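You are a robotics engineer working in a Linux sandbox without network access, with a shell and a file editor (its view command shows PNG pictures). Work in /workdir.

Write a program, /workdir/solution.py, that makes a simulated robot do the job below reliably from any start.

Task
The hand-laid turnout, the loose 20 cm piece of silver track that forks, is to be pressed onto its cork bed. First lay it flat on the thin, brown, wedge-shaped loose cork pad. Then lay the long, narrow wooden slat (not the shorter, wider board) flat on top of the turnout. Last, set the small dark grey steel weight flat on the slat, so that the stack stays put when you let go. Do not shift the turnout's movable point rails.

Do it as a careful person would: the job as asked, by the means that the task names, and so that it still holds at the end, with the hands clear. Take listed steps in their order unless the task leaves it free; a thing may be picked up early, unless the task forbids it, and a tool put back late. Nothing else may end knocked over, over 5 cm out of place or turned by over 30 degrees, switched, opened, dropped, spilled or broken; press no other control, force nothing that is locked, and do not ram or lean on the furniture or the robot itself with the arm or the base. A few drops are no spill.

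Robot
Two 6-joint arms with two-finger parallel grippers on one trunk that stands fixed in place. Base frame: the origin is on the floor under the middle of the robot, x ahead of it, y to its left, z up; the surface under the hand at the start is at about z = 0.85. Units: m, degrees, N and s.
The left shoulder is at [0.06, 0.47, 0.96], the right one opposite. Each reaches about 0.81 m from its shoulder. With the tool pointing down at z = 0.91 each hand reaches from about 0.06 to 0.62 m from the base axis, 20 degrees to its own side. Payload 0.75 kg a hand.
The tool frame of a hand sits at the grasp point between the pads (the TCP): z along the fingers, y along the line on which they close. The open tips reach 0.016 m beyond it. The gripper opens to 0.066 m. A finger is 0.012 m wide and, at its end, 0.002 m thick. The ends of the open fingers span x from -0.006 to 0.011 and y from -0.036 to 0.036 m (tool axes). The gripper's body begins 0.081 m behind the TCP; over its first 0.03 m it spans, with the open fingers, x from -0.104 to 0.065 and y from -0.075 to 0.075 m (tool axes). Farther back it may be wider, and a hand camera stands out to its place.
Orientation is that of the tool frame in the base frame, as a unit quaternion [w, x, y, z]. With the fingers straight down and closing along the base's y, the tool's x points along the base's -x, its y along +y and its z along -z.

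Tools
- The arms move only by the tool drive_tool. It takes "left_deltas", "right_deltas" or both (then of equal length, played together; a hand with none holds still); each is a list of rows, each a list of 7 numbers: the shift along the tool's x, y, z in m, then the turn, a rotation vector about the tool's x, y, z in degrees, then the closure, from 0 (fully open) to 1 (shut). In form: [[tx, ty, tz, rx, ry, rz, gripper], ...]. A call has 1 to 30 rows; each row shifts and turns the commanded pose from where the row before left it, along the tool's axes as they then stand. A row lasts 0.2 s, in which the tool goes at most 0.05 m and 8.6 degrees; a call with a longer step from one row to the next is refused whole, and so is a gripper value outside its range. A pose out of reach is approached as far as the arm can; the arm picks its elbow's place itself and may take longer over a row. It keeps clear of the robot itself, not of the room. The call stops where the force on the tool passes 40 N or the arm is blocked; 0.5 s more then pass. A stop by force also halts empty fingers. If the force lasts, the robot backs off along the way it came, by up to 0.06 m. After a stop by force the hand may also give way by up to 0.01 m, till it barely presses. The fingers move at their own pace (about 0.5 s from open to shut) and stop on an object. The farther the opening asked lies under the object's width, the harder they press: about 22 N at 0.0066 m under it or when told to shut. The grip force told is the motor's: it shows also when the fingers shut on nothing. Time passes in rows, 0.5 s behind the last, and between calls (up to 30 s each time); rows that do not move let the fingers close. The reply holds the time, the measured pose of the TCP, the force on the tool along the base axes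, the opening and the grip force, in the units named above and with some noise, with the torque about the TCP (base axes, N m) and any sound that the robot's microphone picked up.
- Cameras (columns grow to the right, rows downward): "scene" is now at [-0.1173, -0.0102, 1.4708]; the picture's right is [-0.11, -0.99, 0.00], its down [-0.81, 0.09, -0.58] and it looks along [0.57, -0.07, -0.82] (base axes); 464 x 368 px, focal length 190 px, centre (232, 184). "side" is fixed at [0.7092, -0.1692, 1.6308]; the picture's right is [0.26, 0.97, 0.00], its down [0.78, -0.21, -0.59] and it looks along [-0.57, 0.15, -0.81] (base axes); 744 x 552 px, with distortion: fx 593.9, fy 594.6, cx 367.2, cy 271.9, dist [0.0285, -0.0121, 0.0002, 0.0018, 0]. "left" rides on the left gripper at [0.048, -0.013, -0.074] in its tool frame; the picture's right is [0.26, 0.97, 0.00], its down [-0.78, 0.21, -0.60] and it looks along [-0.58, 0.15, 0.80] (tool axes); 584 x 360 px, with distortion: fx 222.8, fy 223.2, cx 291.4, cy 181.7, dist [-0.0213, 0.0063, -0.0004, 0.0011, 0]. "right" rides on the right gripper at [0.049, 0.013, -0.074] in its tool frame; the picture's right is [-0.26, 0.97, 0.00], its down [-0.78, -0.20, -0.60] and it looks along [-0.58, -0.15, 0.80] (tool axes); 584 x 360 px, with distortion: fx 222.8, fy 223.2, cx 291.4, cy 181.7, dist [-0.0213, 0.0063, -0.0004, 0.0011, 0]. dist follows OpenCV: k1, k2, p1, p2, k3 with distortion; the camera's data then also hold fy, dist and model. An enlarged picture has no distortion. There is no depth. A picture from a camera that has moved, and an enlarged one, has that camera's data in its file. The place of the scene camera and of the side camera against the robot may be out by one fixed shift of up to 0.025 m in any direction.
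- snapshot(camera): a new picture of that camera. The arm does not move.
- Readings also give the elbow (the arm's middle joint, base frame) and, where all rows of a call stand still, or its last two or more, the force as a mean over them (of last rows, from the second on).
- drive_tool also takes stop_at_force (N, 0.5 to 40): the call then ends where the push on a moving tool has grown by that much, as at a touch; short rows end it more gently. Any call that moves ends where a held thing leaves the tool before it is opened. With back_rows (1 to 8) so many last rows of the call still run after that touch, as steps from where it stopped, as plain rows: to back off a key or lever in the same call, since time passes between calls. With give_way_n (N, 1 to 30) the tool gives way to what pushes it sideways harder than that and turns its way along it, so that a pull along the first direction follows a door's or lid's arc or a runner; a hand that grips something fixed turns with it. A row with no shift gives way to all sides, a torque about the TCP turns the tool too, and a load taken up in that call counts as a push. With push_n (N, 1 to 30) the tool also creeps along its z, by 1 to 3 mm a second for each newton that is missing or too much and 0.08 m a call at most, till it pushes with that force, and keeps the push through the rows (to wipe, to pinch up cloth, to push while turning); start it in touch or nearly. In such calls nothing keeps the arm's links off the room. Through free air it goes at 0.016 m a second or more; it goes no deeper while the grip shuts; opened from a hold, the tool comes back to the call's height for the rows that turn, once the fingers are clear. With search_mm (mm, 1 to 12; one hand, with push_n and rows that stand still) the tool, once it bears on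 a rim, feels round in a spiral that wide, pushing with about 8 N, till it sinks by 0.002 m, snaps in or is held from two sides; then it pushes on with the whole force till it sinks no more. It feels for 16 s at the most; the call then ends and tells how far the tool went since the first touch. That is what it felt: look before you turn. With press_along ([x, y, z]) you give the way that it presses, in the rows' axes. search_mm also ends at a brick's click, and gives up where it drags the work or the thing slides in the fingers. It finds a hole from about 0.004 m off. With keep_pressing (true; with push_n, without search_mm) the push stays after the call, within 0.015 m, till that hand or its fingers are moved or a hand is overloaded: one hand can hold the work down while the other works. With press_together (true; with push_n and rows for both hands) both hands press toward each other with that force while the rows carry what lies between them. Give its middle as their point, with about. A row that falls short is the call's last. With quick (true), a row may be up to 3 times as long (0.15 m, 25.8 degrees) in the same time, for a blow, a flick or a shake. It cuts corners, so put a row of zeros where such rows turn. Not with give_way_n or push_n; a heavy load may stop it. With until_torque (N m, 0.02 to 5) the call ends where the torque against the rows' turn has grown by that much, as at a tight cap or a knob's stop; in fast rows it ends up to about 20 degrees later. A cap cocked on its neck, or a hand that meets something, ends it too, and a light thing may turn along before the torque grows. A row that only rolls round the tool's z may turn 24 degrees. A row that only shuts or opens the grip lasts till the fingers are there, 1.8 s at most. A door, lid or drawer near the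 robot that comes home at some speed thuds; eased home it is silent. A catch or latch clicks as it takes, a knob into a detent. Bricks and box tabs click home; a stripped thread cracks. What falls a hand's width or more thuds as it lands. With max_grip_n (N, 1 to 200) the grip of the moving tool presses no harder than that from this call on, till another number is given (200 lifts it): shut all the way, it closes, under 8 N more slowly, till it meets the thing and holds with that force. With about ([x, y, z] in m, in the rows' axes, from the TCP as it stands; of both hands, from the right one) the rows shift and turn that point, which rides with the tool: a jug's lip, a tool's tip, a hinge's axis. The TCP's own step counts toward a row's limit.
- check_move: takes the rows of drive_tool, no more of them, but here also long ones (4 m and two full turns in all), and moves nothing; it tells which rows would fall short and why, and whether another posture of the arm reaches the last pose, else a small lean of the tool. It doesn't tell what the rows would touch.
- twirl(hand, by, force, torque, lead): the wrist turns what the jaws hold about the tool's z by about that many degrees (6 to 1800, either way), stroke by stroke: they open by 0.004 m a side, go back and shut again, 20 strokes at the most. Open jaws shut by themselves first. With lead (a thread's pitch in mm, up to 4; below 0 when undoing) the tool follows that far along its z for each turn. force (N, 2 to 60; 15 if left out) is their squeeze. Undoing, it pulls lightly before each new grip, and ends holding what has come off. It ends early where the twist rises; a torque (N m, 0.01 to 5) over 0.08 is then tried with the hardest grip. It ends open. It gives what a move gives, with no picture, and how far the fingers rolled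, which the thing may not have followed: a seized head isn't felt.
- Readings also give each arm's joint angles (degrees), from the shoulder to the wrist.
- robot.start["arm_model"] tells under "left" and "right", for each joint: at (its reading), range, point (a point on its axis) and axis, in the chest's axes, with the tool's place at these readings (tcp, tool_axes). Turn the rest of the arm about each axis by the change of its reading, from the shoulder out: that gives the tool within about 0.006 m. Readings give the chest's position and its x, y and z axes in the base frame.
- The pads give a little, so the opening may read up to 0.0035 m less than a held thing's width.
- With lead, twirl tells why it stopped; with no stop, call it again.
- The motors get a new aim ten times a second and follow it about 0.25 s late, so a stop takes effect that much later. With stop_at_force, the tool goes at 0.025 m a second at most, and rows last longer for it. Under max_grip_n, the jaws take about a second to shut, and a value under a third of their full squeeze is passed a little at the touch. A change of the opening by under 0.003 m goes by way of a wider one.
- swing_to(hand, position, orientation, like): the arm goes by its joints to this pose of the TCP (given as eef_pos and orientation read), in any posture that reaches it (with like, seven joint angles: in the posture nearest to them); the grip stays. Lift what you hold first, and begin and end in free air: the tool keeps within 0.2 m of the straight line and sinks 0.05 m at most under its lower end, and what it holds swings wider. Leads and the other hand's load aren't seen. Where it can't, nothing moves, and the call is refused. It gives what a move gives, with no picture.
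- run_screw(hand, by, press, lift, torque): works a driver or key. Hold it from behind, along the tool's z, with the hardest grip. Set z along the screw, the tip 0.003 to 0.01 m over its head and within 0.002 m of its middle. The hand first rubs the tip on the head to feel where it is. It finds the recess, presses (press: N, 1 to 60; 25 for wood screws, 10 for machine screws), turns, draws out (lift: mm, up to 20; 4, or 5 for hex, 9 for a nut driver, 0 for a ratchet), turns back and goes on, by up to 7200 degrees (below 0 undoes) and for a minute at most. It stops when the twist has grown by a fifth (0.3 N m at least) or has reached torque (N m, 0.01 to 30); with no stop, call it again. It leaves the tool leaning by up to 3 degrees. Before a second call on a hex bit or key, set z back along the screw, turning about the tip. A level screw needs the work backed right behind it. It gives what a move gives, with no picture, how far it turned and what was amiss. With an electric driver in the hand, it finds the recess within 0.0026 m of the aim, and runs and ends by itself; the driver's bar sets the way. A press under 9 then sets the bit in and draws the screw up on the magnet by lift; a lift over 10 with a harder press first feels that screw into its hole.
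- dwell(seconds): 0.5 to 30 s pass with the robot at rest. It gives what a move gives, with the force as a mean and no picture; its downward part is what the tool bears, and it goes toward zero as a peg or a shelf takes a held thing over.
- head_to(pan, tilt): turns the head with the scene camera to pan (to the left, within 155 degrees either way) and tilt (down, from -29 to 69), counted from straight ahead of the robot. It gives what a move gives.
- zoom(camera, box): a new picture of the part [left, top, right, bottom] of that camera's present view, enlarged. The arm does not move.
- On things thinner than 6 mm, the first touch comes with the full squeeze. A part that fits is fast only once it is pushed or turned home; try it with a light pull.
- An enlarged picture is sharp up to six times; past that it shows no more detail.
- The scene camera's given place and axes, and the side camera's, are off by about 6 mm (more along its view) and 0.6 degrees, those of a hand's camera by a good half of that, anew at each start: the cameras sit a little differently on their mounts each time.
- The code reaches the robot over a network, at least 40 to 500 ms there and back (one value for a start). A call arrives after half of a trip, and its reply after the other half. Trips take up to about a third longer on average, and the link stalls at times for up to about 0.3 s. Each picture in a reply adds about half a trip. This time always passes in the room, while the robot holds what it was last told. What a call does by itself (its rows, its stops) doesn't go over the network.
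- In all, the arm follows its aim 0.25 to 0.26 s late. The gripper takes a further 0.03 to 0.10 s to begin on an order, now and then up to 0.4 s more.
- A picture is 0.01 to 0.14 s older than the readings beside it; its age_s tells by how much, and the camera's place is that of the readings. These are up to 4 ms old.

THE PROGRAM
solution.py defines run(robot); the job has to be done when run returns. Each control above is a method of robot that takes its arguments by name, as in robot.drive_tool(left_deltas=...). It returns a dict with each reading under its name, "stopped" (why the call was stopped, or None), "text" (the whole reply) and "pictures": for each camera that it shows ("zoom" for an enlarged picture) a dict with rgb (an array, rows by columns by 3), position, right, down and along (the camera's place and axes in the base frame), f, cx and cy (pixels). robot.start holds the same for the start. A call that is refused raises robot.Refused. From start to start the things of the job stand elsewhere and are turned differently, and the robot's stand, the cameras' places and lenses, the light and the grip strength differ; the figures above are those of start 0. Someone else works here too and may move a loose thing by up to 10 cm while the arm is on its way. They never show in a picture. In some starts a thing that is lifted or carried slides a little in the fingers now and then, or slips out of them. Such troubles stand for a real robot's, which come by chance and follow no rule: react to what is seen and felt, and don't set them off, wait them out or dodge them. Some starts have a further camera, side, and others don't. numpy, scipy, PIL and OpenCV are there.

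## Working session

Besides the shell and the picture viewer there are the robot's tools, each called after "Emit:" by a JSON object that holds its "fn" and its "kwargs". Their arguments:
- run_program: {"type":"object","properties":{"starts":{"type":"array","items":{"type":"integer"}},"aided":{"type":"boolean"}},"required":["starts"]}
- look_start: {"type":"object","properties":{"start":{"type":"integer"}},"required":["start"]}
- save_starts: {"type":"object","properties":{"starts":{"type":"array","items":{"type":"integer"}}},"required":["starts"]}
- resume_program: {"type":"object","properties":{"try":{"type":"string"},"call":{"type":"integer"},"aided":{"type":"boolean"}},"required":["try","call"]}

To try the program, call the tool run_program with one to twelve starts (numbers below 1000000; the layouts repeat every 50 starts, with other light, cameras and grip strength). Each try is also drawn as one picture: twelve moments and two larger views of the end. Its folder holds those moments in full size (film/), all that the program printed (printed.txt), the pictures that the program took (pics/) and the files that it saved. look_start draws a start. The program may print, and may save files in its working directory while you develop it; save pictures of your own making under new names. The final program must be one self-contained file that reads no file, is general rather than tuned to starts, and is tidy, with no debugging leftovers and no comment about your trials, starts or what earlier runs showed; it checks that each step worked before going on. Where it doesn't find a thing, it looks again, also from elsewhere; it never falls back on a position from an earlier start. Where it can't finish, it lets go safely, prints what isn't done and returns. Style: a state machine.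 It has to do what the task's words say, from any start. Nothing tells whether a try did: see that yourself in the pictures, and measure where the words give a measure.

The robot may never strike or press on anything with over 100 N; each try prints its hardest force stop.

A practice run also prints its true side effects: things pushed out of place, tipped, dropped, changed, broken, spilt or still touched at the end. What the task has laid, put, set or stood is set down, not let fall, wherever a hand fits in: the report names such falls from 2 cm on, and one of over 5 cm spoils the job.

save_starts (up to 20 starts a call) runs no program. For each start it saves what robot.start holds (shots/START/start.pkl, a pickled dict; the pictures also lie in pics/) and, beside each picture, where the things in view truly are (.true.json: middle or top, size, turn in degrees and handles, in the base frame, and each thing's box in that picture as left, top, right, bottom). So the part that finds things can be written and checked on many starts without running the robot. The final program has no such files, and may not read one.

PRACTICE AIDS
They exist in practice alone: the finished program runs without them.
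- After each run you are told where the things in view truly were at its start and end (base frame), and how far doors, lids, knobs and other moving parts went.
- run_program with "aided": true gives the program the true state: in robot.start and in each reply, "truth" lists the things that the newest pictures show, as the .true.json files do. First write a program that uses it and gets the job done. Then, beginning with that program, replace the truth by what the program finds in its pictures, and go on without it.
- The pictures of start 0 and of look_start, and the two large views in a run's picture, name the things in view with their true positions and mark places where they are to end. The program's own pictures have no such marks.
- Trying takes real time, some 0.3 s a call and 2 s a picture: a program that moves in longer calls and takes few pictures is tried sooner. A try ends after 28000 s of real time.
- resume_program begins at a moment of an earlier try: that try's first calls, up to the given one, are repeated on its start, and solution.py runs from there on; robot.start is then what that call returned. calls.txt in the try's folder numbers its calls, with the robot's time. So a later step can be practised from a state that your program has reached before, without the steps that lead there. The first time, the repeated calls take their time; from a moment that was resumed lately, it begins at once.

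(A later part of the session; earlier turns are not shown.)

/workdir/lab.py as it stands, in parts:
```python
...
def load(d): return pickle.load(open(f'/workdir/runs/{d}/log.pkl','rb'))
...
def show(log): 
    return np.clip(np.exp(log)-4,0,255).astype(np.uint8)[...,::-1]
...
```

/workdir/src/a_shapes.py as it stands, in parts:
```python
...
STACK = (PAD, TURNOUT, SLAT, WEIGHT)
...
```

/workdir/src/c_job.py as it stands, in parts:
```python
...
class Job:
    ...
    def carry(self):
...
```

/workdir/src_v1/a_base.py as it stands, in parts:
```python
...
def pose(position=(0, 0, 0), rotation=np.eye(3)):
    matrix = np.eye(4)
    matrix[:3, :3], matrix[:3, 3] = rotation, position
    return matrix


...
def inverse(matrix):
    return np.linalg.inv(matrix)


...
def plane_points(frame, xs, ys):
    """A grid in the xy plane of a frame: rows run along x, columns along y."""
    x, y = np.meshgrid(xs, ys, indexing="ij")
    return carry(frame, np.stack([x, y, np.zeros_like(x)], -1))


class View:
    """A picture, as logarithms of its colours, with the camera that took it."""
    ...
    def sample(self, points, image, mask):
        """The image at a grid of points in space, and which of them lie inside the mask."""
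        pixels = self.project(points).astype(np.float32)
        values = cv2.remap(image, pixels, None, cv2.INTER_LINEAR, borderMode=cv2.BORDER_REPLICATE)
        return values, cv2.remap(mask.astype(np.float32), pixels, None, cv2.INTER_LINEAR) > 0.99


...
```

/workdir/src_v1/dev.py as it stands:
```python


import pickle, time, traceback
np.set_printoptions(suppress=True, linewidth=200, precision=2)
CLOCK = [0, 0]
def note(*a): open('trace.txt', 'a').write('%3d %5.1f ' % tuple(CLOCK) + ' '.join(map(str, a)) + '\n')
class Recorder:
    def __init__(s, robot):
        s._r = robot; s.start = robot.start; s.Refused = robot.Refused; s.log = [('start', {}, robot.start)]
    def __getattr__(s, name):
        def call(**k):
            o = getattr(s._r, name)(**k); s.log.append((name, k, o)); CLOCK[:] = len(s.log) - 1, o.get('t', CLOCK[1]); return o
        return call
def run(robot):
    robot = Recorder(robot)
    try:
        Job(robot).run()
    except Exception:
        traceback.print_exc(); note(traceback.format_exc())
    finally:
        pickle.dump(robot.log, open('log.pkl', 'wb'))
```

```bash
cd /workdir; cat src/c_job.py; cat src/dev.py
```

```text
# ---------------------------------------------------------------- the bench as a whole

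class Scene:
    """What the head's camera shows: the map of the bench and the places of the things on it."""

    def __init__(self, robot):
        self.robot, self.places = robot, {}
        robot.head_to(pan=0, tilt=52)
        whole = View(robot.snapshot(camera="scene")["pictures"]["scene"])
        size = np.array(whole.log.shape[1::-1]) * whole.focal[0] / 740
        middles = whole.project([(0.37, 0.215, BENCH_Z), (0.37, -0.205, BENCH_Z)])
        self.boxes = [[int(value) for value in (*(middle - size / 2), *(middle + size / 2))] for middle in middles]
        self.tilt, self.rise = np.eye(3), 0.0
        self.photograph()

    def photograph(self):
        self.pictures = [self.robot.zoom(camera="scene", box=box)["pictures"]["zoom"] for box in self.boxes]
        self._draw_map()

    def _draw_map(self):
        views = [View(picture) for picture in self.pictures]
        for view in views:
            view.pose = pose(view.eye + (0, 0, self.rise), self.tilt @ view.pose[:3, :3])
        self.bench = BenchMap(views)

    def calibrate(self, hand_views):
        """Corrects the camera's tilt by pictures of the hands' cameras and its height by the things' sizes."""
        equations = [self.bench.register(view, search=True) for view in hand_views]
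        self.tilt = turn(camera_tilt([equation for equation in equations if equation]))
        self._draw_map()
        found = [(shape, self._search(shape, self.bench)[0]) for shape in (PAD, TURNOUT)]
        scale = max(np.arange(0.94, 1.065, 0.005), key=lambda scale: -abs(scale - 1) / 100 + sum(
            shape.fit(self.bench, place, 0.004, scale)[1] for shape, place in found if place is not None))
        self.rise = (self.bench.eye[2] - BENCH_Z) * (1 / scale - 1)
        note('calibrated', [e is not None for e in equations], turn_vector(self.tilt), scale)
        self._draw_map()

    def _search(self, shape, view):
        """The best place on the whole bench that has the thing's outline and brightness, with its score."""
        best = None, 0.55
        for guess in shape.candidates(view):
            place, score, share = shape.fit(view, guess)
            light = (shape.tint(view, place) - view.colour).mean()
            if shape.light[0] < light < shape.light[1] and score * share > best[1]:
                best = place, score * share
        return best

    def locate(self):
        """Finds the things from the top of the stack down, each first where it was last known to be."""
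        view = self.bench
        for shape in STACK[::-1]:
            known = self.places.pop(shape, None)
            if known is not None:
                place, score, share = shape.fit(view, known, 0.004)
                note(dump=('known', view, shape.name, known))
                note('   known', shape.name, gap(known, place)[0] * 1e3, '%.1f score %.2f share %.2f' % (gap(known, place)[1][2], score, share))
                if self.load_on(shape, known):
                    self.places[shape] = known
                elif score > 0.25:
                    self.places[shape] = place
            if shape not in self.places:
                place, score = self._search(shape, view)
                note('   searched', shape.name, None if place is None else (place[:3, 3] * 1e3, round(yaw_of(place), 1)), '%.2f' % score)
                if place is None:
                    continue
                self.places[shape] = place
            view = view.without(shape.body(self.places[shape], 0.001))

    def load_on(self, shape, place):
        """The things later in the stack that lie on a thing at this place."""
        return [upper for upper in STACK[STACK.index(shape) + 1:] if upper in self.places
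                and overlap(upper.footprint(self.places[upper]), shape.footprint(place))]

    def seat(self, shape):
        """Where a thing belongs: centred on the one before it in the stack."""
        support = STACK[STACK.index(shape) - 1]
        return self.places[support] @ pose((0, 0, support.height))

    def is_seated(self, shape):
        error = inverse(self.seat(shape)) @ self.places[shape]
        return (abs(error[0, 3]) < 0.012 and abs(error[1, 3]) < 0.004
                and abs(wrap(yaw_of(error), shape.period)) < (20 if shape is WEIGHT else 5))

    def room(self, moved):
        """A function that tells how far places (complex) are from the bench's edge and from all but one thing."""
        bench = self.bench
        taken = grow(shrink(~bench.wood, 4), 2) & ~bench.covered_by(moved.body(self.places[moved], 0.007))
        taken |= ~bench.clear
        for shape, place in self.places.items():
            if shape is not moved:
                taken |= bench.covered_by(shape.footprint(place))
        if moved is not TURNOUT:
            taken |= bench.covered_by(TURNOUT.footprint(self.seat(TURNOUT)))
        distance = cv2.distanceTransform((~taken).astype(np.uint8), cv2.DIST_L2, 3) / 1000

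        def room(places):
            rows = np.clip((1000 * (places.real - bench.XS[0])).astype(int), 0, len(bench.XS) - 1)
            columns = np.clip((1000 * (places.imag - bench.YS[0])).astype(int), 0, len(bench.YS) - 1)
            return distance[rows, columns]
        return room


# ---------------------------------------------------------------- planning

CARRY_HEIGHT = {TURNOUT: 0.033, SLAT: 0.036, WEIGHT: 0.028}
EASY_STRETCH, FULL_STRETCH = 0.57, 0.598


def flat(place):
    """A place as a position and a heading, both complex."""
    return place[:3, 3] @ (1, 1j, 0), np.exp(1j * np.radians(yaw_of(place)))


class Grip:
    """How a hand takes a thing: at which of its holds, which way round, and leaning by how much."""

    def __init__(self, arm, shape, hold, flip, pitch):
        self.arm, self.shape, self.flip, self.pitch = arm, shape, flip, pitch
        self.frame, self.width = hold
        self.offset = self.frame[0, 3]

    @classmethod
    def choices(cls, arms, shape):
        return [cls(arm, shape, hold, flip, pitch) for arm in arms for hold in shape.holds
                for flip in (0, 180) for pitch in (0, -8, 8, -16, 16, -24, 24)]

    def hand(self, place):
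        """The hand's pose on the thing: fingertips level with its underside, or higher on the tall weight."""
        height = 0.0043 * abs(np.sin(np.radians(self.pitch))) + (0.004 if self.shape is WEIGHT else 0)
        lean = pose(rotation=turn((0, -self.pitch, 0)))
        return place @ self.frame @ level_pose(0, 0, height, self.flip) @ lean @ FINGERS_DOWN @ pose(-TIP)

    def cost(self, start, goal):
        """How awkward it is to carry the thing between flat places (also arrays of them); infinite if impossible."""
        pitch, length = np.radians(self.pitch), HAND_LENGTH + TIP[2]
        height = BENCH_Z + CARRY_HEIGHT[self.shape] + length * np.cos(pitch)
        tips = [position + self.offset * heading for position, heading in (start, goal)]
        twists = [np.angle(heading * (-1 if self.flip else 1) / self.arm.bearing(tip))
                  for tip, (_, heading) in zip(tips, (start, goal))]
        stretch = 0
        for share in np.linspace(0, 1, 5):
            tip = tips[0] + share * (tips[1] - tips[0])
            ahead = np.exp(1j * (np.angle(self.arm.bearing(tip)) + twists[0] + share * (twists[1] - twists[0])))
            stretch = np.maximum(stretch, self.arm.stretch(tip - length * np.sin(pitch) * ahead, height))
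        twist = np.degrees(np.maximum(np.abs(twists[0]), np.abs(twists[1])))
        cost = ((np.maximum(stretch - EASY_STRETCH, 0) / 0.01) ** 2 + (self.pitch / 8) ** 2 + (twist / 130) ** 2
                + ((self.offset - self.shape.holds[0][0][0, 3]) / (0.005 if self.shape is TURNOUT else 0.015)) ** 2 + np.abs(twists[1] - twists[0]) / 4)
        return np.where((stretch < FULL_STRETCH) & (twist < 155), cost, np.inf)

    def crowding(self, place, room):
        """The cost of other things lying where the open fingers come down."""
        position, heading = flat(place)
        fingers = position + heading * (self.offset + np.array([1j, -1j]) * (self.width / 2 + 0.007))
        return (max(0, 0.01 - room(fingers).min()) / 0.003) ** 2


def plan_transfer(scene, arms, shape, aside):
    """The grip and the goal for the next carry: to the thing's seat if one hand can do that and it is
    not to go aside, else to a free spot from where it can be brought there."""
    place, room = scene.places[shape], scene.room(shape)
    grips = Grip.choices(arms, shape)
    seats = [scene.seat(shape if not aside else TURNOUT) @ level_pose(0, 0, 0, flip)
             for flip in range(0, 360, shape.period)]
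    crowding = [grip.crowding(place, room) for grip in grips]
    options = [] if aside else [(grip.cost(flat(place), flat(seat)) + crowd, grip, seat, True)
                                for grip, crowd in zip(grips, crowding) for seat in seats]
    xs, ys, yaws = np.meshgrid(np.arange(0.18, 0.52, 0.015), np.arange(-0.3, 0.3, 0.015), np.arange(0, 360, 15))
    positions, headings = (xs + 1j * ys).ravel(), np.exp(1j * np.radians(yaws.ravel()))
    axis = np.linspace(-0.5, 0.5, 15)[:, None] * (shape.length - shape.width)
    space = room(positions + headings * axis).min(0) - 0.7 * shape.width
    usable = (space > 0.006) & (room(positions) > shape.width / 2 + 0.02)
    spots = positions[usable], headings[usable]
    if usable.any():
        onward = np.min([grip.cost(spots, flat(seat)) for grip in grips for seat in seats], 0)
        detour = 8 + np.minimum(onward, 60) + (np.maximum(0.025 - space[usable], 0) / 0.01) ** 2
        if not aside:
            detour[np.isinf(onward) | (np.abs(spots[0] - flat(place)[0]) < 0.03)] = np.inf
        for grip, crowd in zip(grips, crowding):
            costs = grip.cost(flat(place), spots) + crowd + detour
            position, heading = spots[0][costs.argmin()], spots[1][costs.argmin()]
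            options.append((costs.min(), grip,
                            level_pose(position.real, position.imag, BENCH_Z, np.angle(heading, deg=True)), False))
    cost, *plan = min(options, key=lambda option: option[0], default=(np.inf,))
    if np.isinf(cost):
        raise Trouble(f"no hand can bring the {shape.name} to its place")
    note('PLAN', shape.name, plan[0].arm.side, 'offset', plan[0].offset, 'flip', plan[0].flip, 'pitch', plan[0].pitch, 'seat' if plan[2] else 'spot', plan[1][:3, 3], round(yaw_of(plan[1])), 'cost %.1f' % cost)
    return plan


# ---------------------------------------------------------------- the job

class Job:
    """A state machine: each state is a method that returns the next one."""

    MAX_TROUBLES, MAX_CARRIES = 5, 10

    def __init__(self, robot):
        self.robot = robot
        self.arms = [Arm(robot, side) for side in ("left", "right")]
        self.scene = self.grip = self.goal = self.held = None
        self.to_seat = False
        self.troubles = self.carries = 0

    def run(self):
        state = self.prepare
        while state:
            note(state.__name__)
            try:
                state = state()
            except (Trouble, self.robot.Refused) as trouble:
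                print(f"{state.__name__}: {trouble}")
                note('TROUBLE', trouble)
                self.troubles += 1
                state = self.recover if self.troubles <= self.MAX_TROUBLES else None

    def prepare(self):
        first = [(View(self.robot.start["pictures"][arm.side]), arm.joints) for arm in self.arms]
        for arm in self.arms:
            self.park(arm)
        self.scene = Scene(self.robot)
        self.scene.calibrate([view for view, _ in first])
        for arm, (view, joints) in zip(self.arms, first):
            if self.scene.bench.register(view, search=True):
                arm.learn(view, joints)
        return self.decide

    def survey(self):
        self.scene.photograph()
        return self.decide

    def decide(self):
        scene = self.scene
        scene.locate()
        missing = [shape.name for shape in STACK if shape not in scene.places]
        if missing:
            raise Trouble("not found: " + ", ".join(missing))
        shape = next((shape for shape in STACK[1:] if not scene.is_seated(shape)), None)
        if shape is None:
            print("Done: turnout on the pad, slat on the turnout, weight on the slat.")
            return None
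        self.carries += 1
        if self.carries > self.MAX_CARRIES:
            return None
        in_the_way = scene.load_on(shape, scene.places[shape]) + [
            other for other in STACK[STACK.index(shape) + 1:]
            if overlap(other.footprint(scene.places[other], 0.008), shape.footprint(scene.seat(shape)))]
        shape = max(in_the_way, key=STACK.index, default=shape)
        self.grip, self.goal, self.to_seat = plan_transfer(scene, self.arms, shape, bool(in_the_way))
        return self.approach

    def approach(self):
        grip, arm, shape = self.grip, self.grip.arm, self.grip.shape
        hand = grip.hand(self.scene.places[shape])
        arm.asked_opening = grip.width + 0.016
        arm.move(arm.within_reach(raised(hand, 0.085), 0.585), step=0.04)
        self.confirm(arm.look(self.scene.bench), shape)
        clear = 0.008 + (0.016 if shape is WEIGHT else 0.001)
        arm.move(raised(hand, clear + 0.025), raised(hand, clear + 0.005), step=0.012)
        self.confirm(arm.look(self.scene.bench), shape)
        arm.settle(hand, clear)
        return self.grasp

    def grasp(self):
        grip, arm, shape = self.grip, self.grip.arm, self.grip.shape
        place = self.scene.places[shape]
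        hand = grip.hand(place)
        if shape is TURNOUT or shape is SLAT and place[2, 3] == BENCH_Z:
            arm.touch(hand, grip.width + 0.008)
        else:
            arm.lower(hand)
        if not arm.pinch(grip.width):
            raise Trouble(f"the {shape.name} is not properly between the fingers")
        note('   grasped', gap(hand, arm.hand)[0] * 1e3, gap(hand, arm.hand)[1])
        along, _, up = carry(inverse(place), arm.hand[:3, 3]) - carry(inverse(place), hand[:3, 3])
        self.held = inverse(hand) @ place @ pose((-along, 0, -up))
        arm.move(raised(arm.hand, 0.008), raised(arm.hand, BENCH_Z + CARRY_HEIGHT[shape] - place[2, 3]), step=0.01)
        self.check_load()
        return self.carry

    def carry(self):
        arm, shape = self.grip.arm, self.grip.shape
        above = pose((0, 0, BENCH_Z + CARRY_HEIGHT[shape] - self.goal[2, 3])) @ self.goal @ inverse(self.held)
        if self.to_seat:
            sides = [pose(self.goal[:3, :3] @ (0, side, 0) + above[:3, :3] @ (0.025, 0, 0) * (1, 1, 0)) @ above
                     for side in (0.05, -0.05)]
            beside = min(sides, key=lambda hand: abs(arm.bearing(flat(hand)[0])))
            arm.move(arm.within_reach(beside, 0.592))
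            self.confirm(self.check_load(), STACK[STACK.index(shape) - 1])
        arm.move(above, raised(self.goal, 0.013) @ inverse(self.held), step=0.015)
        self.check_load()
        arm.settle(self.goal @ inverse(self.held), 0.008)
        return self.set_down

    def set_down(self):
        arm, shape = self.grip.arm, self.grip.shape
        arm.lower(self.goal @ inverse(self.held))
        landed = arm.hand @ self.held
        note('   landed', gap(self.goal, landed)[0] * 1e3, gap(self.goal, landed)[1])
        self.scene.places[shape] = level_pose(*landed[:2, 3], self.goal[2, 3], yaw_of(landed))
        return self.let_go

    def let_go(self):
        arm, self.held = self.grip.arm, None
        arm.set_opening(self.grip.width + 0.012)
        arm.move(raised(arm.hand, 0.01), raised(arm.hand, 0.03), arm.within_reach(raised(arm.hand, 0.09), 0.585),
                 step=0.015)
        self.park(arm)
        self.grip = None
        return self.survey

    def recover(self):
        """Puts back what the hand still holds and withdraws."""
        if self.grip is None:
            return self.survey
        if self.held is None or self.grip.arm.opening < self.grip.width - 0.004:
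            return self.let_go
        self.goal, self.to_seat = self.scene.places[self.grip.shape], False
        return self.carry

    # ---- checks

    def confirm(self, view, shape):
        """Makes sure in a hand's picture that a thing still lies where it was."""
        known = self.scene.places[shape]
        place, score, share = shape.fit(view, known, 0.004)
        note(dump=('confirm', view, shape.name, known))
        note('   confirm', shape.name, (inverse(known) @ place)[:3, 3] * 1e3, '%.1f score %.2f share %.2f' % (gap(known, place)[1][2], score, share))
        if score < 0.3:
            raise Trouble(f"the {shape.name} is not where it was")

    def check_load(self):
        """Measures how the thing lies in the fingers; returns the picture without it."""
        arm, shape = self.grip.arm, self.grip.shape
        view = arm.look(self.scene.bench, shape.body(self.held, 0.004))
        place, score, share = shape.fit(view, arm.hand @ self.held)
        note(dump=('load', view, shape.name, arm.hand @ self.held, arm.hand))
        note('   load', (inverse(arm.hand @ self.held) @ place)[:3, 3] * 1e3, '%.1f score %.2f share %.2f open %.1f' % (gap(arm.hand @ self.held, place)[1][2], score, share, arm.opening * 1e3))
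        if score > 0.55:
            self.held = inverse(arm.hand) @ place
        return view.without(shape.body(arm.hand @ self.held, 0.002))

    @staticmethod
    def park(arm):
        arm.swing(level_pose(0.26, 0.37 if arm.side == "left" else -0.37, 1.12, 0) @ FINGERS_DOWN)


import pickle, time, traceback
np.set_printoptions(suppress=True, linewidth=200, precision=2)
CLOCK = [0, 0]
DUMPS = []
def note(*a, dump=None):
    if dump: v = dump[1]; DUMPS.append((CLOCK[0], dump[0], dict(log=v.log.astype(np.float16), clear=v.clear, pose=v.pose, focal=v.focal, centre=v.centre, distortion=v.distortion), *dump[2:])); return
    open('trace.txt', 'a').write('%3d %5.1f ' % tuple(CLOCK) + ' '.join(map(str, a)) + '\n')
class Recorder:
    def __init__(s, robot):
        s._r = robot; s.start = robot.start; s.Refused = robot.Refused; s.log = [('start', {}, robot.start)]
    def __getattr__(s, name):
        def call(**k):
            o = getattr(s._r, name)(**k); s.log.append((name, k, o)); CLOCK[:] = len(s.log) - 1, o.get('t', CLOCK[1]); return o
        return call
def run(robot):
    robot = Recorder(robot)
    try:
        Job(robot).run()
    except Exception:
        traceback.print_exc(); note(traceback.format_exc())
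    finally:
        pickle.dump(robot.log, open('log.pkl', 'wb')); pickle.dump(DUMPS, open('dumps.pkl', 'wb'))
```

```bash
cd /workdir; cat tr.py; cat lab.py; cat pic.py; ls runs; ls runs/012_start0
```

```text
import pickle,sys,re
d=sys.argv[1]; lo,hi=(int(sys.argv[2]),int(sys.argv[3])) if len(sys.argv)>2 else (0,9999)
skip=sys.argv[4].split(',') if len(sys.argv)>4 else []
L=pickle.load(open(f'runs/{d}/log.pkl','rb')); lines={}
for l in open(f'runs/{d}/trace.txt'):
    m=re.match(r'\s*(\d+)\s+[\d.]+ (.*)',l)
    if m: lines.setdefault(int(m[1]),[]).append(re.sub(r'\s+',' ',m[2].replace('np.float64','').replace('array','')))
last={}
for i,(n,k,o) in enumerate(L):
    ch=[]
    for t in o.get('truth') or []:
        nm={'hand-laid turnout':'T','cork turnout pad':'P','wooden slat':'S','steel gluing weight':'W','point blades':'BLADES','throw bar':'BAR'}.get(t['name'])
        if not nm: continue
        v=t['now'] if 'now' in t else (*[round(c*1e3) for c in t['centre']],t['yaw'],t['tilt'],round(1e3*(t['foot_top_z'][1]-t['foot_top_z'][0])))
        if last.get(nm)!=v: ch.append(f'{nm}{v}'); last[nm]=v
    if lo<=i<=hi:
        ls=[l for l in lines.get(i,[]) if not any(l.strip().startswith(s) for s in skip)]
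        if ch or ls or o.get('stopped'): print(i,n[:5],' ;'.join(ls),('STOP '+o['stopped'][:40]) if o.get('stopped') else '','<<',*ch) if ch or o.get('stopped') else print(i,n[:5],' ;'.join(ls))
import pickle, glob, sys, time
SRC=''.join(open('/workdir/src/'+f).read() for f in sorted(__import__('os').listdir('/workdir/src')) if f[0] in 'abc' and f.endswith('.py'))
exec(SRC)
np.set_printoptions(suppress=True, linewidth=200, precision=2)
def load(d): return pickle.load(open(f'/workdir/runs/{d}/log.pkl','rb'))
RUNS=['005_start3']+[f'006_start{k}' for k in range(4,16)]
def show(log): 
    return np.clip(np.exp(log)-4,0,255).astype(np.uint8)[...,::-1]
def ortho(log): return np.ascontiguousarray(show(log)[::-1,::-1])
NAMES=dict(zip(STACK,('cork turnout pad','hand-laid turnout','wooden slat','steel gluing weight')))
def tilted_map(L):
    views=[View(o['pictures']['zoom']) for n,k,o in L if n=='zoom'][:2]; b=BenchMap(views)
    d=camera_tilt([e for e in [b.register(View(L[0][2]['pictures'][s]),True) for s in ('left','right')] if e])
    for v in views: v.pose=pose(v.eye,turn(d)@v.pose[:3,:3])
    return views,BenchMap(views)
def note(*a,dump=None):
    if a: print(*a)
import pickle,sys,cv2,numpy as np
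# usage: pic.py out scale x0,y0,x1,y1 cols run:idx ...
out,sc,box,cols=sys.argv[1],float(sys.argv[2]),sys.argv[3],int(sys.argv[4])
ims=[];C={}
for a in sys.argv[5:]:
    d,i=a.split(':')
    if d not in C: C[d]=pickle.load(open(f'runs/{d}/log.pkl','rb'))
    n,k,o=C[d][int(i)]
    p=o['pictures']; key=k.get('camera') if n=='snapshot' else 'zoom' if n=='zoom' else list(p)[0]
    im=np.asarray(p[key]['rgb'])[...,::-1]
    if box!='-':
        x0,y0,x1,y1=map(int,box.split(',')); im=im[y0:y1,x0:x1]
    im=cv2.resize(im,None,fx=sc,fy=sc,interpolation=cv2.INTER_CUBIC)
    cv2.putText(im,a,(5,18),0,0.6,(0,0,255),2); ims.append(im)
h=max(i.shape[0] for i in ims); w=max(i.shape[1] for i in ims)
ims=[cv2.copyMakeBorder(i,0,h-i.shape[0],0,w-i.shape[1],0) for i in ims]
while len(ims)%cols: ims.append(np.zeros_like(ims[0]))
cv2.imwrite(out,np.vstack([np.hstack(ims[r:r+cols]) for r in range(0,len(ims),cols)]))
003_start0
004_start0
004_start1
004_start2
005_start3
006_start10
006_start11
006_start12
006_start13
006_start14
006_start15
006_start4
006_start5
006_start6
006_start7
006_start8
006_start9
007_start0
007_start2
007_start5
007_start6
008_start2
008_start5
008_start52
008_start55
009_start105
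009_start2
009_start52
009_start55
010_start105
010_start2
010_start52
011_start105
011_start2
012_start0
012_start2
012_start5
012_start6
012_start7
012_start9
calls.txt
dumps.pkl
film
film.png
log.pkl
pics
printed.txt
solution.py
trace.txt
```

```bash
cd /workdir; python3 tr.py 012_start5 0 400 look,down,settle,rub,pinch,squeeze | cut -c1-260 | head -150
```

```text
0 start fingers left 0.8686161596853408 ;fingers right 0.8806014964965139 ;prepare  << T(359, -60, 851, -90.0, 90, 3) P(366, -191, 851, -11.0, 0, 3) S(395, 201, 852, 123.0, 0, 4) W(288, 60, 860, 4.0, 0, 20) BLADES0.0
6 zoom calibrated [True, True] [0.06 0.29 0. ] 1.01 ;decide ; searched weight (([284.03, 62.2 , 850. ]), (4.0)) 0.90 ; searched slat (([391.07, 206.48, 850. ]), (124.0)) 0.72 ; searched turnout (([357.11, -50.52, 850. ]), (-2.5)) 0.82 ; searched cork pad (([ 3
8 snaps  confirm turnout [0.45 0. 0. ] -0.1 score 0.85 share 1.00
9 drive   << T(375, -143, 851, -119.0, 90, 3) P(364, -195, 851, -16.0, 0, 3)
10 snaps  confirm turnout [-0.85 2.4 0. ] -1.2 score 0.04 share 0.95 ;TROUBLE the turnout is not where it was ;recover ;let_go
13 swing survey
15 zoom decide ; known weight [0. 0. 0.] 0.0 score 0.90 share 1.00 ; known slat [-0.18 -0.18 0. ] 0.0 score 0.72 share 1.00 ; known turnout [ 0.59 -1.43 0. ] 0.2 score 0.02 share 1.00 ; searched turnout (([ 377.5, -135. , 850. ]), (-31.7)) 0.83 ; known cork pa
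17 snaps  confirm turnout [0.45 0.6 0. ] 0.1 score 0.83 share 1.00
19 snaps  confirm turnout [-1.05 0.75 0. ] 0.1 score 0.85 share 0.96
20 drive grasp
29 drive   << T(375, -144, 851, -119.0, 90, 3)
30 drive  grasped [-0.21 -0.62 0.12] [-0.16 -0.08 0.24]  << P(364, -196, 851, -16.0, 0, 3)
31 drive   << T(375, -144, 881, -119.0, 86, 16) P(363, -196, 851, -17.0, 0, 3)
32 snaps  load [2.18 0.75 0. ] 0.8 score 0.65 share 0.60 open 18.7 ;carry  << T(375, -144, 881, -119.0, 86, 15)
33 drive   << T(331, -251, 880, -95.0, 86, 17)
34 snaps  load [ 0.15 0.22 -0. ] -0.0 score 0.67 share 0.61 open 18.7 ; confirm cork pad [-2.7 -2.2 0. ] -1.1 score 0.80 share 0.22
35 drive   << T(362, -201, 866, -95.0, 86, 16)
36 snaps  load [ 0.08 -0.22 0. ] -0.0 score 0.63 share 0.53 open 18.7  << T(362, -201, 866, -95.0, 86, 17)
37 drive   << T(362, -201, 860, -95.0, 86, 16)
38 drive set_down  << T(362, -202, 859, -95.0, 86, 17)
39 drive   << T(362, -202, 858, -95.0, 86, 16)
40 drive   << T(362, -202, 857, -95.0, 88, 11)
41 drive   << T(363, -202, 856, -95.0, 89, 7)
42 drive  landed [ 0.14 -0.14 0.56] [ 0.08 0.15 -0.09] ;let_go  << T(363, -203, 855, -95.0, 90, 5)
43 drive   << T(363, -203, 854, -95.0, 90, 3)
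45 swing survey
47 zoom decide ; known weight [0. 0. 0.] 0.0 score 0.90 share 1.00 ; known slat [0.03 0.32 0. ] 0.0 score 0.72 share 1.00 ; known turnout [-1.91 -0.38 0. ] -0.7 score 0.83 share 1.00 ; known cork pad [-3.1 -3.32 0. ] -1.3 score 0.42 share 0.75 ;PLAN slat left 
49 snaps  confirm slat [-1.65 2.5 0. ] -1.7 score 0.45 share 0.76
51 snaps  confirm slat [-1.85 1.65 0. ] -0.6 score 0.43 share 0.77
53 drive grasp
60 drive   << S(397, 202, 852, 123.0, 0, 5)
61 drive  grasped [ 0.84 1.07 -0.03] [ 0.14 0.01 -0.16]
62 drive   << S(397, 202, 886, 123.0, 0, 6)
63 snaps  load [-2.62 0.23 -0. ] 0.3 score 0.69 share 0.63 open 31.2 ;carry
64 drive   << S(351, -2, 866, 59.0, 0, 6)
65 snaps  load [0.9 0.45 0. ] 0.3 score 0.71 share 0.59 open 31.2
66 drive   << S(348, -2, 857, 59.0, 0, 5)
67 drive   << S(348, -2, 856, 59.0, 1, 5)
68 drive   << S(351, -4, 861, 59.0, 1, 6)
69 drive   << S(351, -4, 862, 59.0, 1, 6)
70 drive set_down  << S(348, -2, 859, 59.0, 0, 5)
71 drive   << S(348, -3, 858, 59.0, 0, 5)
72 drive   << S(348, -3, 856, 59.0, 0, 5)
73 drive  landed [-0.75 0.48 0.19] [ 0.13 0.08 -0.29] ;let_go  << S(347, -2, 852, 59.0, 0, 5)
74 drive   << S(347, -2, 852, 59.0, 0, 4)
76 swing survey
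78 zoom decide ; known weight [0. 0. 0.] 0.0 score 0.90 share 1.00 ; known slat [ 0.73 -0.54 0. ] -0.2 score 0.80 share 1.00 ; known turnout [0. 0. 0.] 0.0 score 0.83 share 1.00 ; known cork pad [-3.84 -3.18 0. ] -1.5 score 0.42 share 0.75 ;PLAN slat right off
80 snaps  confirm slat [1.15 1.65 0. ] -1.2 score 0.61 share 0.79
82 snaps  confirm slat [1.05 1.25 0. ] -0.6 score 0.63 share 0.77
83 drive grasp
96 drive  grasped [-0.26 0.49 0.35] [ 0.16 -0.34 0.19]
97 drive   << S(347, -1, 888, 59.0, 0, 5)
98 snaps  load [0.98 0.22 0. ] -0.7 score 0.69 share 0.60 open 30.7 ;carry
99 drive   << S(330, -242, 886, -7.0, 1, 6)
100 snaps  load [ 0.07 -0.52 0. ] 0.4 score 0.70 share 0.62 open 30.7 ; confirm turnout [ 0.65 -0.8 0. ] 0.3 score 0.84 share 0.29
101 drive   << S(362, -196, 870, -8.0, 0, 5)
102 snaps  load [-0.23 3. 0. ] -2.1 score 0.42 share 0.58 open 30.7
103 drive set_down  << S(361, -195, 866, -8.0, 1, 7)
104 drive   << S(362, -193, 864, -8.0, 0, 6)
105 drive   << S(362, -194, 862, -8.0, 0, 5)
106 drive   << S(363, -195, 860, -8.0, 1, 5)
107 drive  landed [-0.03 -0.53 0.21] [ 0.11 -0.03 -0.1 ] ;let_go  << S(362, -196, 859, -8.0, 0, 6)
108 drive   << S(362, -196, 858, -8.0, 0, 4)
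110 swing survey
112 zoom decide ; known weight [0. 0. 0.] 0.0 score 0.90 share 1.00 ; known slat [-1.28 4.91 0. ] -0.2 score 0.30 share 1.00 ; known turnout [ 3.58 -0.81 0. ] -1.0 score 0.17 share 0.21 ; known cork pad [-0.62 -3.25 0. ] 1.1 score 0.50 share 0.39 ;PLAN slat ri
114 snaps  confirm slat [-0.5 -0.95 0. ] -0.8 score 0.25 share 0.86 ;TROUBLE the slat is not where it was ;recover ;let_go
117 swing survey
119 zoom decide ; known weight [0. 0. 0.] 0.0 score 0.90 share 1.00 ; known slat [ 0.09 -0.11 0. ] 0.0 score 0.31 share 1.00 ; known turnout [-0.41 1.16 0. ] -1.3 score 0.25 share 0.12 ; known cork pad [-0.28 -3.34 0. ] 1.1 score 0.49 share 0.39 ;PLAN slat rig
121 snaps  confirm slat [ 0.1 -0.85 0. ] -0.6 score 0.25 share 0.87 ;TROUBLE the slat is not where it was ;recover ;let_go
124 swing survey
126 zoom decide ; known weight [0. 0. 0.] 0.0 score 0.90 share 1.00 ; known slat [0.1 0.34 0. ] 0.0 score 0.29 share 1.00 ; known turnout [ 3.58 -0.81 0. ] -1.0 score 0.18 share 0.21 ; known cork pad [-0.28 -3.34 0. ] 1.1 score 0.49 share 0.39 ;PLAN slat right
128 snaps  confirm slat [ 2.15 -1.3 0. ] -0.3 score 0.24 share 0.80 ;TROUBLE the slat is not where it was ;recover ;let_go
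131 swing survey
133 zoom decide ; known weight [0. 0. 0.] 0.0 score 0.90 share 1.00 ; known slat [-0.41 -0.05 0. ] 0.0 score 0.30 share 1.00 ; known turnout [ 3.4 -0.64 0. ] -1.2 score 0.16 share 0.21 ; known cork pad [-0.38 -3.33 0. ] 1.2 score 0.49 share 0.39 ;PLAN slat rig
135 snaps  confirm slat [-0. -1.15 0. ] -0.6 score 0.25 share 0.86 ;TROUBLE the slat is not where it was ;recover ;let_go
138 swing survey
140 zoom decide ; known weight [0. 0. 0.] 0.0 score 0.90 share 1.00 ; known slat [ 0.18 -0.13 0. ] 0.0 score 0.30 share 1.00 ; known turnout [ 3.67 -0.83 0. ] -1.0 score 0.15 share 0.21 ; known cork pad [-0.44 -3.37 0. ] 1.2 score 0.48 share 0.39 ;PLAN slat ri
142 snaps  confirm slat [ 0.8 -1. 0. ] -0.5 score 0.23 share 0.87 ;TROUBLE the slat is not where it was
```

```bash
cd /workdir; python3 tr.py 012_start0 0 130 look,down,settle,rub,pinch,squeeze | cut -c1-300 | head -110
```

```text
0 start fingers left 0.7375237658596264 ;fingers right 0.8399743899549035 ;prepare  << T(309, -60, 851, -90.0, 90, 3) P(403, -261, 851, -115.0, 0, 3) S(411, 111, 852, -118.0, 0, 4) W(227, 66, 860, -136.0, 0, 20) BLADES0.0
6 zoom calibrated [False, False] [0. 0. 0.] 0.96 ;decide ; searched weight (([233.52, 76.67, 850. ]), (44.2)) 0.90 ; searched slat (([422.57, 119.42, 850. ]), (62.0)) 0.67 ; searched turnout (([320.3 , -48.43, 850. ]), (-3.4)) 0.84 ; searched cork pad (([ 407.57, -265.94, 850. ]), (-111.5)) 0.83 ;PL
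7 drive   << BAR0.0
8 snaps  confirm turnout [-2.45 -0.25 0. ] -0.1 score 0.85 share 0.59
10 snaps  confirm turnout [-1.25 -0.25 0. ] -0.3 score 0.87 share 0.54
11 drive grasp
19 drive   << T(309, -59, 851, -91.0, 90, 3)
20 drive  grasped [0.2 2.08 3.35] [ 0.66 -0.19 -0.65]  << T(310, -58, 851, -91.0, 90, 3)
21 drive   << T(312, -58, 880, -90.0, 87, 14)
22 snaps  load [3.45 0.22 0. ] -1.1 score 0.81 share 0.40 open 18.3 ;carry  << T(312, -58, 880, -90.0, 87, 15)
23 drive TROUBLE right arm: stopped in row 9 (right hand): the held thing left the tool; the commanded pose is now the measured one ;recover ;let_go STOP stopped in row 9 (right hand): the held  << T(315, -92, 851, -104.0, 90, 3)
26 swing survey
28 zoom decide ; known weight [0. 0. 0.] 0.0 score 0.90 share 1.00 ; known slat [-0.11 0.11 0. ] 0.0 score 0.68 share 1.00 ; known turnout [0.24 2.29 0. ] -2.3 score -0.01 share 1.00 ; searched turnout (([326.95, -83.34, 850. ]), (-17.0)) 0.85 ; known cork pad [-0.05 0.02 0. ] -0.0 score 0.83 share 
30 snaps  confirm turnout [-2.15 0. 0. ] 0.0 score 0.86 share 0.57
31 drive   << T(358, -117, 851, -106.0, 90, 3)
32 snaps  confirm turnout [0.7 3.1 0. ] 0.1 score 0.21 share 0.54 ;TROUBLE the turnout is not where it was ;recover ;let_go
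35 swing survey
37 zoom decide ; known weight [0. 0. 0.] 0.0 score 0.90 share 1.00 ; known slat [-0.06 0.09 0. ] -0.0 score 0.67 share 1.00 ; known turnout [-4.84 -4.01 0. ] -1.8 score 0.20 share 1.00 ; searched turnout (([ 371.91, -109.41, 850. ]), (-19.6)) 0.81 ; known cork pad [ 0.05 -0.02 0. ] 0.0 score 0.82 sh
39 snaps  confirm turnout [-2.3 0.15 0. ] 0.1 score 0.85 share 0.57
41 snaps  confirm turnout [-0.55 0.2 0. ] 0.1 score 0.87 share 0.54
42 drive grasp
50 drive   << T(358, -118, 851, -106.0, 90, 3)
51 drive  grasped [0. 0.09 3.05] [0.57 0.04 0.2 ]  << T(359, -117, 851, -106.0, 90, 3)
52 drive   << T(359, -118, 880, -106.0, 86, 15)
53 snaps  load [-2.55 0.23 0. ] -0.8 score 0.77 share 0.43 open 18.7 ;carry  << T(359, -118, 880, -106.0, 86, 16)
54 drive   << T(336, -274, 876, 163.0, 86, 17)
55 snaps  load [ 1.5 -0.07 0. ] -0.2 score 0.74 share 0.41 open 18.5 ; confirm cork pad [-1.65 -0.25 0. ] -0.3 score 0.88 share 0.57
56 drive   << T(393, -262, 867, 162.0, 86, 17)
57 snaps  load [-0.9 1.42 0. ] 1.2 score 0.69 share 0.39 open 18.5
58 drive set_down  << T(390, -263, 861, 162.0, 86, 16)
59 drive   << T(390, -264, 858, 161.0, 86, 15)
60 drive   << T(389, -264, 857, 161.0, 87, 15)
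61 drive   << T(389, -263, 856, 161.0, 88, 10)
62 drive  landed [-0.29 0.51 0.55] [0.04 0.14 0.24] ;let_go  << T(389, -263, 855, 161.0, 89, 7)
63 drive   << T(389, -263, 854, 161.0, 90, 3)
65 swing survey
67 zoom decide ; known weight [0. 0. 0.] 0.0 score 0.90 share 1.00 ; known slat [ 0.11 -0. 0. ] 0.0 score 0.67 share 1.00 ; known turnout [-5.82 -2.4 0. ] -0.6 score 0.75 share 1.00 ; known cork pad [-0.16 0.01 0. ] -0.2 score 0.87 share 0.42 ;PLAN turnout right offset -0.037055362081895395 flip 180
69 snaps  confirm turnout [1.55 2.85 0. ] -0.3 score 0.83 share 0.56
71 snaps  confirm turnout [1.2 3.3 0. ] 0.3 score 0.82 share 0.54
72 drive grasp
75 drive   << T(390, -263, 854, 161.0, 90, 3) P(404, -261, 851, -115.0, 0, 3)
76 drive   << T(389, -263, 854, 162.0, 90, 3) P(403, -261, 851, -115.0, 0, 3)
77 drive   << T(390, -262, 854, 162.0, 90, 3) P(404, -261, 851, -115.0, 0, 3)
78 drive   << T(389, -262, 854, 162.0, 90, 3) P(403, -260, 851, -115.0, 0, 3)
79 drive   << T(390, -262, 854, 162.0, 90, 3) P(404, -260, 851, -115.0, 0, 3)
81 drive   << T(387, -260, 854, 162.0, 90, 3) P(404, -259, 851, -115.0, 0, 3)
82 drive  grasped [-0.12 1.41 1.91] [ 0.25 -0.17 0.09]  << T(386, -260, 854, 161.0, 90, 3)
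83 drive   << T(386, -260, 881, 161.0, 88, 11) P(404, -260, 851, -115.0, 0, 3)
84 snaps  load [-2.18 0.98 0. ] -0.2 score 0.72 share 0.41 open 18.8 ;carry
85 drive   << T(337, -264, 883, 161.0, 88, 9)
86 snaps  load [-0.67 -0.83 0. ] -0.5 score 0.77 share 0.41 open 18.8 ; confirm cork pad [-3.3 -0.65 0. ] -0.3 score 0.89 share 0.55
87 drive   << T(394, -260, 867, 162.0, 88, 10)
88 snaps  load [-0.08 1.73 0. ] 1.3 score 0.72 share 0.36 open 18.8
89 drive   << T(392, -262, 861, 161.0, 88, 10)
90 drive set_down  << T(390, -261, 860, 160.0, 88, 10)
91 drive   << T(389, -260, 858, 160.0, 88, 10)
92 drive   << T(391, -261, 857, 161.0, 88, 10)
93 drive   << T(391, -261, 856, 161.0, 89, 8)
94 drive  landed [-0.31 -0.13 0.32] [ 0.1 0.1 -0.02] ;let_go  << T(390, -261, 855, 161.0, 89, 5)
95 drive   << T(390, -261, 854, 161.0, 90, 3)
97 swing survey
99 zoom decide ; known weight [0. 0. 0.] 0.0 score 0.91 share 1.00 ; known slat [ 0.11 -0. 0. ] 0.0 score 0.66 share 1.00 ; known turnout [-4.91 0.49 0. ] -0.8 score 0.71 share 1.00 ; known cork pad [0.32 1.76 0. ] -0.1 score 0.89 share 0.41 ;PLAN turnout right offset -0.037055362081895395 flip 180 
101 snaps  confirm turnout [-0.4 2.8 0. ] -0.3 score 0.81 share 0.57
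103 snaps  confirm turnout [2.25 3. 0. ] -0.2 score 0.83 share 0.54
104 drive grasp
111 drive   << T(391, -262, 854, 160.0, 90, 3) P(405, -260, 851, -116.0, 0, 3)
113 drive   << T(390, -262, 854, 160.0, 90, 3) P(403, -261, 851, -116.0, 0, 3)
114 drive   << T(389, -262, 854, 161.0, 90, 3)
116 drive   << P(403, -261, 851, -115.0, 0, 3)
117 drive   << T(386, -262, 854, 160.0, 90, 3) P(404, -261, 851, -115.0, 0, 3)
118 drive  grasped [-1.05 0.89 1.77] [ 0.21 -0.02 0.16]  << T(385, -262, 854, 161.0, 90, 3)
119 drive   << T(385, -263, 882, 161.0, 88, 11) P(403, -261, 851, -115.0, 0, 3)
120 snaps  load [ 2.4 -0.15 0. ] -0.9 score 0.72 share 0.39 open 18.5 ;carry
121 drive   << T(338, -267, 882, 162.0, 88, 10)
122 snaps  load [ 0.75 0.15 -0. ] -0.2 score 0.72 share 0.39 open 18.5 ; confirm cork pad [-2.65 -0.4 0. ] 0.0 score 0.89 share 0.55
123 drive   << T(393, -264, 864, 163.0, 86, 18)
124 snaps  load [2.85 1.43 0. ] 0.9 score 0.70 share 0.34 open 18.2
125 drive set_down  << T(390, -262, 859, 162.0, 86, 18)
126 drive   << T(391, -261, 857, 162.0, 87, 13)
127 drive   << T(390, -261, 856, 162.0, 89, 8)
128 drive   << T(390, -262, 855, 161.0, 89, 6)
130 drive  landed [-0.05 -0.01 0.24] [ 0.05 0.01 -0.16] ;let_go  << T(391, -262, 854, 161.0, 90, 3)
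```

```bash
cd /workdir; python3 tr.py 012_start7 0 180 look,down,settle,rub,pinch,squeeze | cut -c1-330 | grep -v '^[0-9]* drive   <<' | head -70
```

```text
0 start fingers left 0.8139436299313813 ;fingers right 0.8662931624168886 ;prepare  << T(359, -10, 851, -90.0, 90, 3) P(315, -157, 851, -140.0, 0, 3) S(398, 222, 852, 5.0, 0, 4) W(493, 50, 860, -14.0, 0, 20) BAR0.0 BLADES0.0
6 zoom calibrated [True, False] [ 0.37 -0.21 0. ] 1.0150000000000001 ;decide ; searched weight (([491.96, 60.34, 850. ]), (167.1)) 0.91 ; searched slat (([395.98, 233. , 850. ]), (5.7)) 0.62 ; searched turnout (([358.37, 5.71, 850. ]), (-2.5)) 0.84 ; searched cork pad (([ 312.76, -147.44, 850. ]), (-135.3)) 0.86 ;PLAN turnout ri
8 snaps  confirm turnout [ 2.95 -0.2 0. ] -0.3 score 0.82 share 0.50
10 snaps  confirm turnout [-3.8 -4.6 0. ] -0.7 score 0.10 share 0.56 ;TROUBLE the turnout is not where it was ;recover ;let_go
13 swing survey
15 zoom decide ; known weight [0. 0. 0.] 0.0 score 0.91 share 1.00 ; known slat [ 0.1 -0.04 0. ] 0.0 score 0.62 share 1.00 ; known turnout [ 0.1 -2.26 0. ] -0.3 score 0.02 share 1.00 ; searched turnout (([427.84, -21.73, 850. ]), (-7.6)) 0.83 ; known cork pad [0. 0.07 0. ] -0.0 score 0.86 share 1.00 ;PLAN turnout right offset -0
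17 snaps  confirm turnout [2.65 0. 0. ] -0.1 score 0.83 share 0.56
19 snaps  confirm turnout [ 4.05 -0.15 0. ] -0.2 score 0.85 share 0.53
20 drive grasp
27 drive  grasped [ 0.72 -1.1 0.11] [-0.01 -0.08 -0.38]
29 snaps  load [ 5.03 -0.15 -0. ] -0.6 score 0.78 share 0.38 open 18.4 ;carry  << T(427, -39, 883, -95.0, 90, 5)
31 snaps  load [0.15 0.38 0. ] 0.0 score 0.77 share 0.40 open 18.4 ; confirm cork pad [-0.15 0.85 0. ] 0.4 score 0.89 share 0.44
33 snaps  load [-0.98 1.57 -0. ] 1.3 score 0.76 share 0.31 open 18.4
34 drive set_down  << T(309, -146, 860, 137.0, 90, 4)
36 drive  landed [-0.28 -0.34 0.6 ] [-0.24 -0.06 0.24] ;let_go  << T(308, -147, 855, 137.0, 90, 4)
39 swing survey
41 zoom decide ; known weight [0. 0. 0.] 0.0 score 0.91 share 1.00 ; known slat [-0.2 -0.02 0. ] 0.0 score 0.62 share 1.00 ; known turnout [-4.24 1.99 0. ] -1.0 score 0.74 share 0.94 ; known cork pad [0.04 0.46 0. ] -0.1 score 0.89 share 0.41 ;PLAN turnout right offset -0.037055362081895395 flip 180 pitch 0 seat [ 0.31 -0.15 0.8
43 snaps  confirm turnout [-0.8 2.9 0. ] 0.1 score 0.83 share 0.57
45 snaps  confirm turnout [-0.6 2.6 0. ] -0.1 score 0.84 share 0.56
47 drive grasp
61 drive  grasped [1.07 1.74 0.03] [ 0.29 -0.37 0.13]
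63 snaps  load [0.07 1.72 0. ] 0.9 score 0.74 share 0.42 open 18.4 ;carry
65 snaps  load [-0.45 -1.65 0. ] -1.4 score 0.76 share 0.40 open 18.4 ; confirm cork pad [-1.95 -0.6 0. ] 0.7 score 0.88 share 0.45
67 snaps  load [1.05 2.47 0. ] 1.7 score 0.72 share 0.34 open 18.4
69 drive set_down  << T(308, -145, 861, 136.0, 90, 3)
74 drive  landed [0.12 0.08 0.08] [-0.12 -0.1 -0.05] ;let_go  << T(309, -145, 854, 136.0, 90, 3)
77 swing survey
79 zoom decide ; known weight [0. 0. 0.] 0.0 score 0.91 share 1.00 ; known slat [0.3 0.03 0. ] 0.0 score 0.62 share 1.00 ; known turnout [-2.32 2.56 0. ] -0.8 score 0.65 share 0.96 ; known cork pad [-2.11 2.2 0. ] 0.4 score 0.87 share 0.67 ;PLAN slat left offset 0.0 flip 0 pitch 0 spot [0.3 0.03 0.85] -90 cost 8.6 ;approach
81 snaps  confirm slat [0.45 2.6 0. ] -1.8 score 0.47 share 0.77
83 snaps  confirm slat [0.35 2.85 0. ] -2.1 score 0.43 share 0.78
84 drive grasp
109 drive  grasped [ 0.86 0.93 -0.24] [-0.02 -0.33 0.01]  << S(398, 223, 852, 5.0, 0, 5)
111 snaps  load [-0.37 0.15 -0. ] 0.1 score 0.68 share 0.59 open 30.8 ;carry  << S(397, 220, 886, 5.0, 0, 6)
113 snaps  load [0.08 0. 0. ] 0.0 score 0.49 share 0.59 open 30.7  << S(301, 22, 864, -91.0, 0, 6)
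114 drive set_down  << S(301, 22, 859, -91.0, 1, 7)
117 drive  landed [-0.6 -0.97 -0.06] [ 0.05 -0.08 -0.02] ;let_go  << S(300, 20, 852, -91.0, 0, 5)
120 swing survey
122 zoom decide ; known weight [0. 0. 0.] 0.0 score 0.91 share 1.00 ; known slat [ 0.2 -0.6 0. ] -0.2 score 0.75 share 1.00 ; known turnout [-3.47 1.38 0. ] -0.1 score 0.74 share 0.94 ; known cork pad [-2.04 2.56 0. ] 0.7 score 0.90 share 0.40 ;PLAN turnout right offset -0.037055362081895395 flip 180 pitch 0 seat [ 0.31 -0.15 0.
124 snaps  confirm turnout [-2.8 3. 0. ] -0.1 score 0.83 share 0.59
126 snaps  confirm turnout [-1.8 2.8 0. ] -0.2 score 0.84 share 0.56
127 drive grasp
137 drive  grasped [ 0.79 -0.6 0.03] [-0.01 0.12 0.14]
139 snaps  load [ 1.73 1.05 -0. ] 0.3 score 0.77 share 0.41 open 18.2 ;carry  << T(304, -145, 884, 136.0, 90, 3)
141 snaps  load [-0.6 -1.12 0. ] -1.1 score 0.74 share 0.42 open 18.2 ; confirm cork pad [ 0.35 -1.7 0. ] 1.1 score 0.87 share 0.45
143 snaps  load [ 0.9 2.02 -0. ] 1.8 score 0.73 share 0.37 open 18.2
144 drive set_down  << T(308, -146, 861, 136.0, 89, 5)
149 drive  landed [-0.13 0.41 0.23] [ 0.04 0.01 -0.1 ] ;let_go  << T(308, -146, 854, 136.0, 90, 3)
152 swing survey
154 zoom decide ; known weight [0. 0. 0.] 0.0 score 0.91 share 1.00 ; known slat [-0. -0.1 0. ] 0.0 score 0.75 share 1.00 ; known turnout [-1.98 4.65 0. ] -0.8 score 0.75 share 0.96 ; known cork pad [-1.86 1.81 0. ] 0.4 score 0.89 share 0.40 ;PLAN turnout right offset -0.037055362081895395 flip 180 pitch 0 seat [ 0.31 -0.15 0.85
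156 snaps  confirm turnout [1.6 3.05 0. ] -0.3 score 0.83 share 0.59
158 snaps  confirm turnout [1.6 2.7 0. ] -0.4 score 0.83 share 0.56
160 drive grasp
174 drive  grasped [ 1.34 2.12 -1.04] [ 0.53 -0.25 -0.04]
176 snaps  load [3.6 0.07 0. ] -0.6 score 0.76 share 0.37 open 18.3 ;carry
178 snaps  load [ 0. -0.07 0. ] 0.0 score 0.73 share 0.41 open 18.3 ; confirm cork pad [ 0.45 -1.95 0. ] 1.1 score 0.87 share 0.45
180 snaps  load [0.38 1.5 0. ] 1.0 score 0.70 share 0.34 open 18.3
```

```bash
cd /workdir; cat > dv.py <<'EOF'
from lab import *
BY={s.name:s for s in STACK}
def dumps(run): 
    out=[]
    for d in pickle.load(open(f'/workdir/runs/{run}/dumps.pkl','rb')):
        v=View.__new__(View); v.__dict__.update(d[2]); v.log=v.log.astype(np.float32)
        out.append((d[0],d[1],v,BY[d[3]],*d[4:]))
    return out
def patch(v,shape,place,cell=0.0004,hx=0.12,hy=0.04,outline=None):
    xs,ys=np.arange(-hx,hx,cell),np.arange(-hy,hy,cell)
    fr=place@pose((0,0,shape.height))
    val,seen=v.sample(plane_points(fr,xs,ys),v.log,v.clear)
    im=show(val).copy(); im[~seen]=im[~seen]//2+np.uint8([60,0,60])
    im=np.ascontiguousarray(im.transpose(1,0,2)[::-1])
    for pl,col in outline or []:
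        c=carry(inverse(place)@pl,shape.rim)
        for p in c: cv2.circle(im,(int((p[0]+hx)/cell),int((hy-p[1])/cell)),1,col,-1)
    return im
def sheet(ims,cols,out):
    h=max(i.shape[0] for i in ims); w=max(i.shape[1] for i in ims)
    ims=[cv2.copyMakeBorder(i,0,h-i.shape[0]+2,0,w-i.shape[1]+2,0) for i in ims]
    while len(ims)%cols: ims.append(np.zeros_like(ims[0]))
    cv2.imwrite(out,np.vstack([np.hstack(ims[r:r+cols]) for r in range(0,len(ims),cols)]))
def label(im,t): cv2.putText(im,t,(4,14),0,0.45,(0,0,255),1); return im
EOF
cat > t23.py <<'EOF'
from dv import *
ims=[]
for run,sel in [('012_start7',[(41,'turnout'),(43,'turnout'),(31,'cork pad'),(33,'turnout')]),('012_start5',[(112,'slat'),(114,'slat'),(102,'slat'),(100,'turnout'),(47,'turnout'),(49,'slat')])]:
    for d in dumps(run):
        if (d[0],d[3].name) in sel:
            ims.append(label(patch(d[2],d[3],d[4],outline=[(d[4],(0,255,0))]),f'{run} {d[0]} {d[1]} {d[3].name}'))
sheet(ims,2,'v/a.png')
EOF
python3 t23.py
```

```text
(no output)
```

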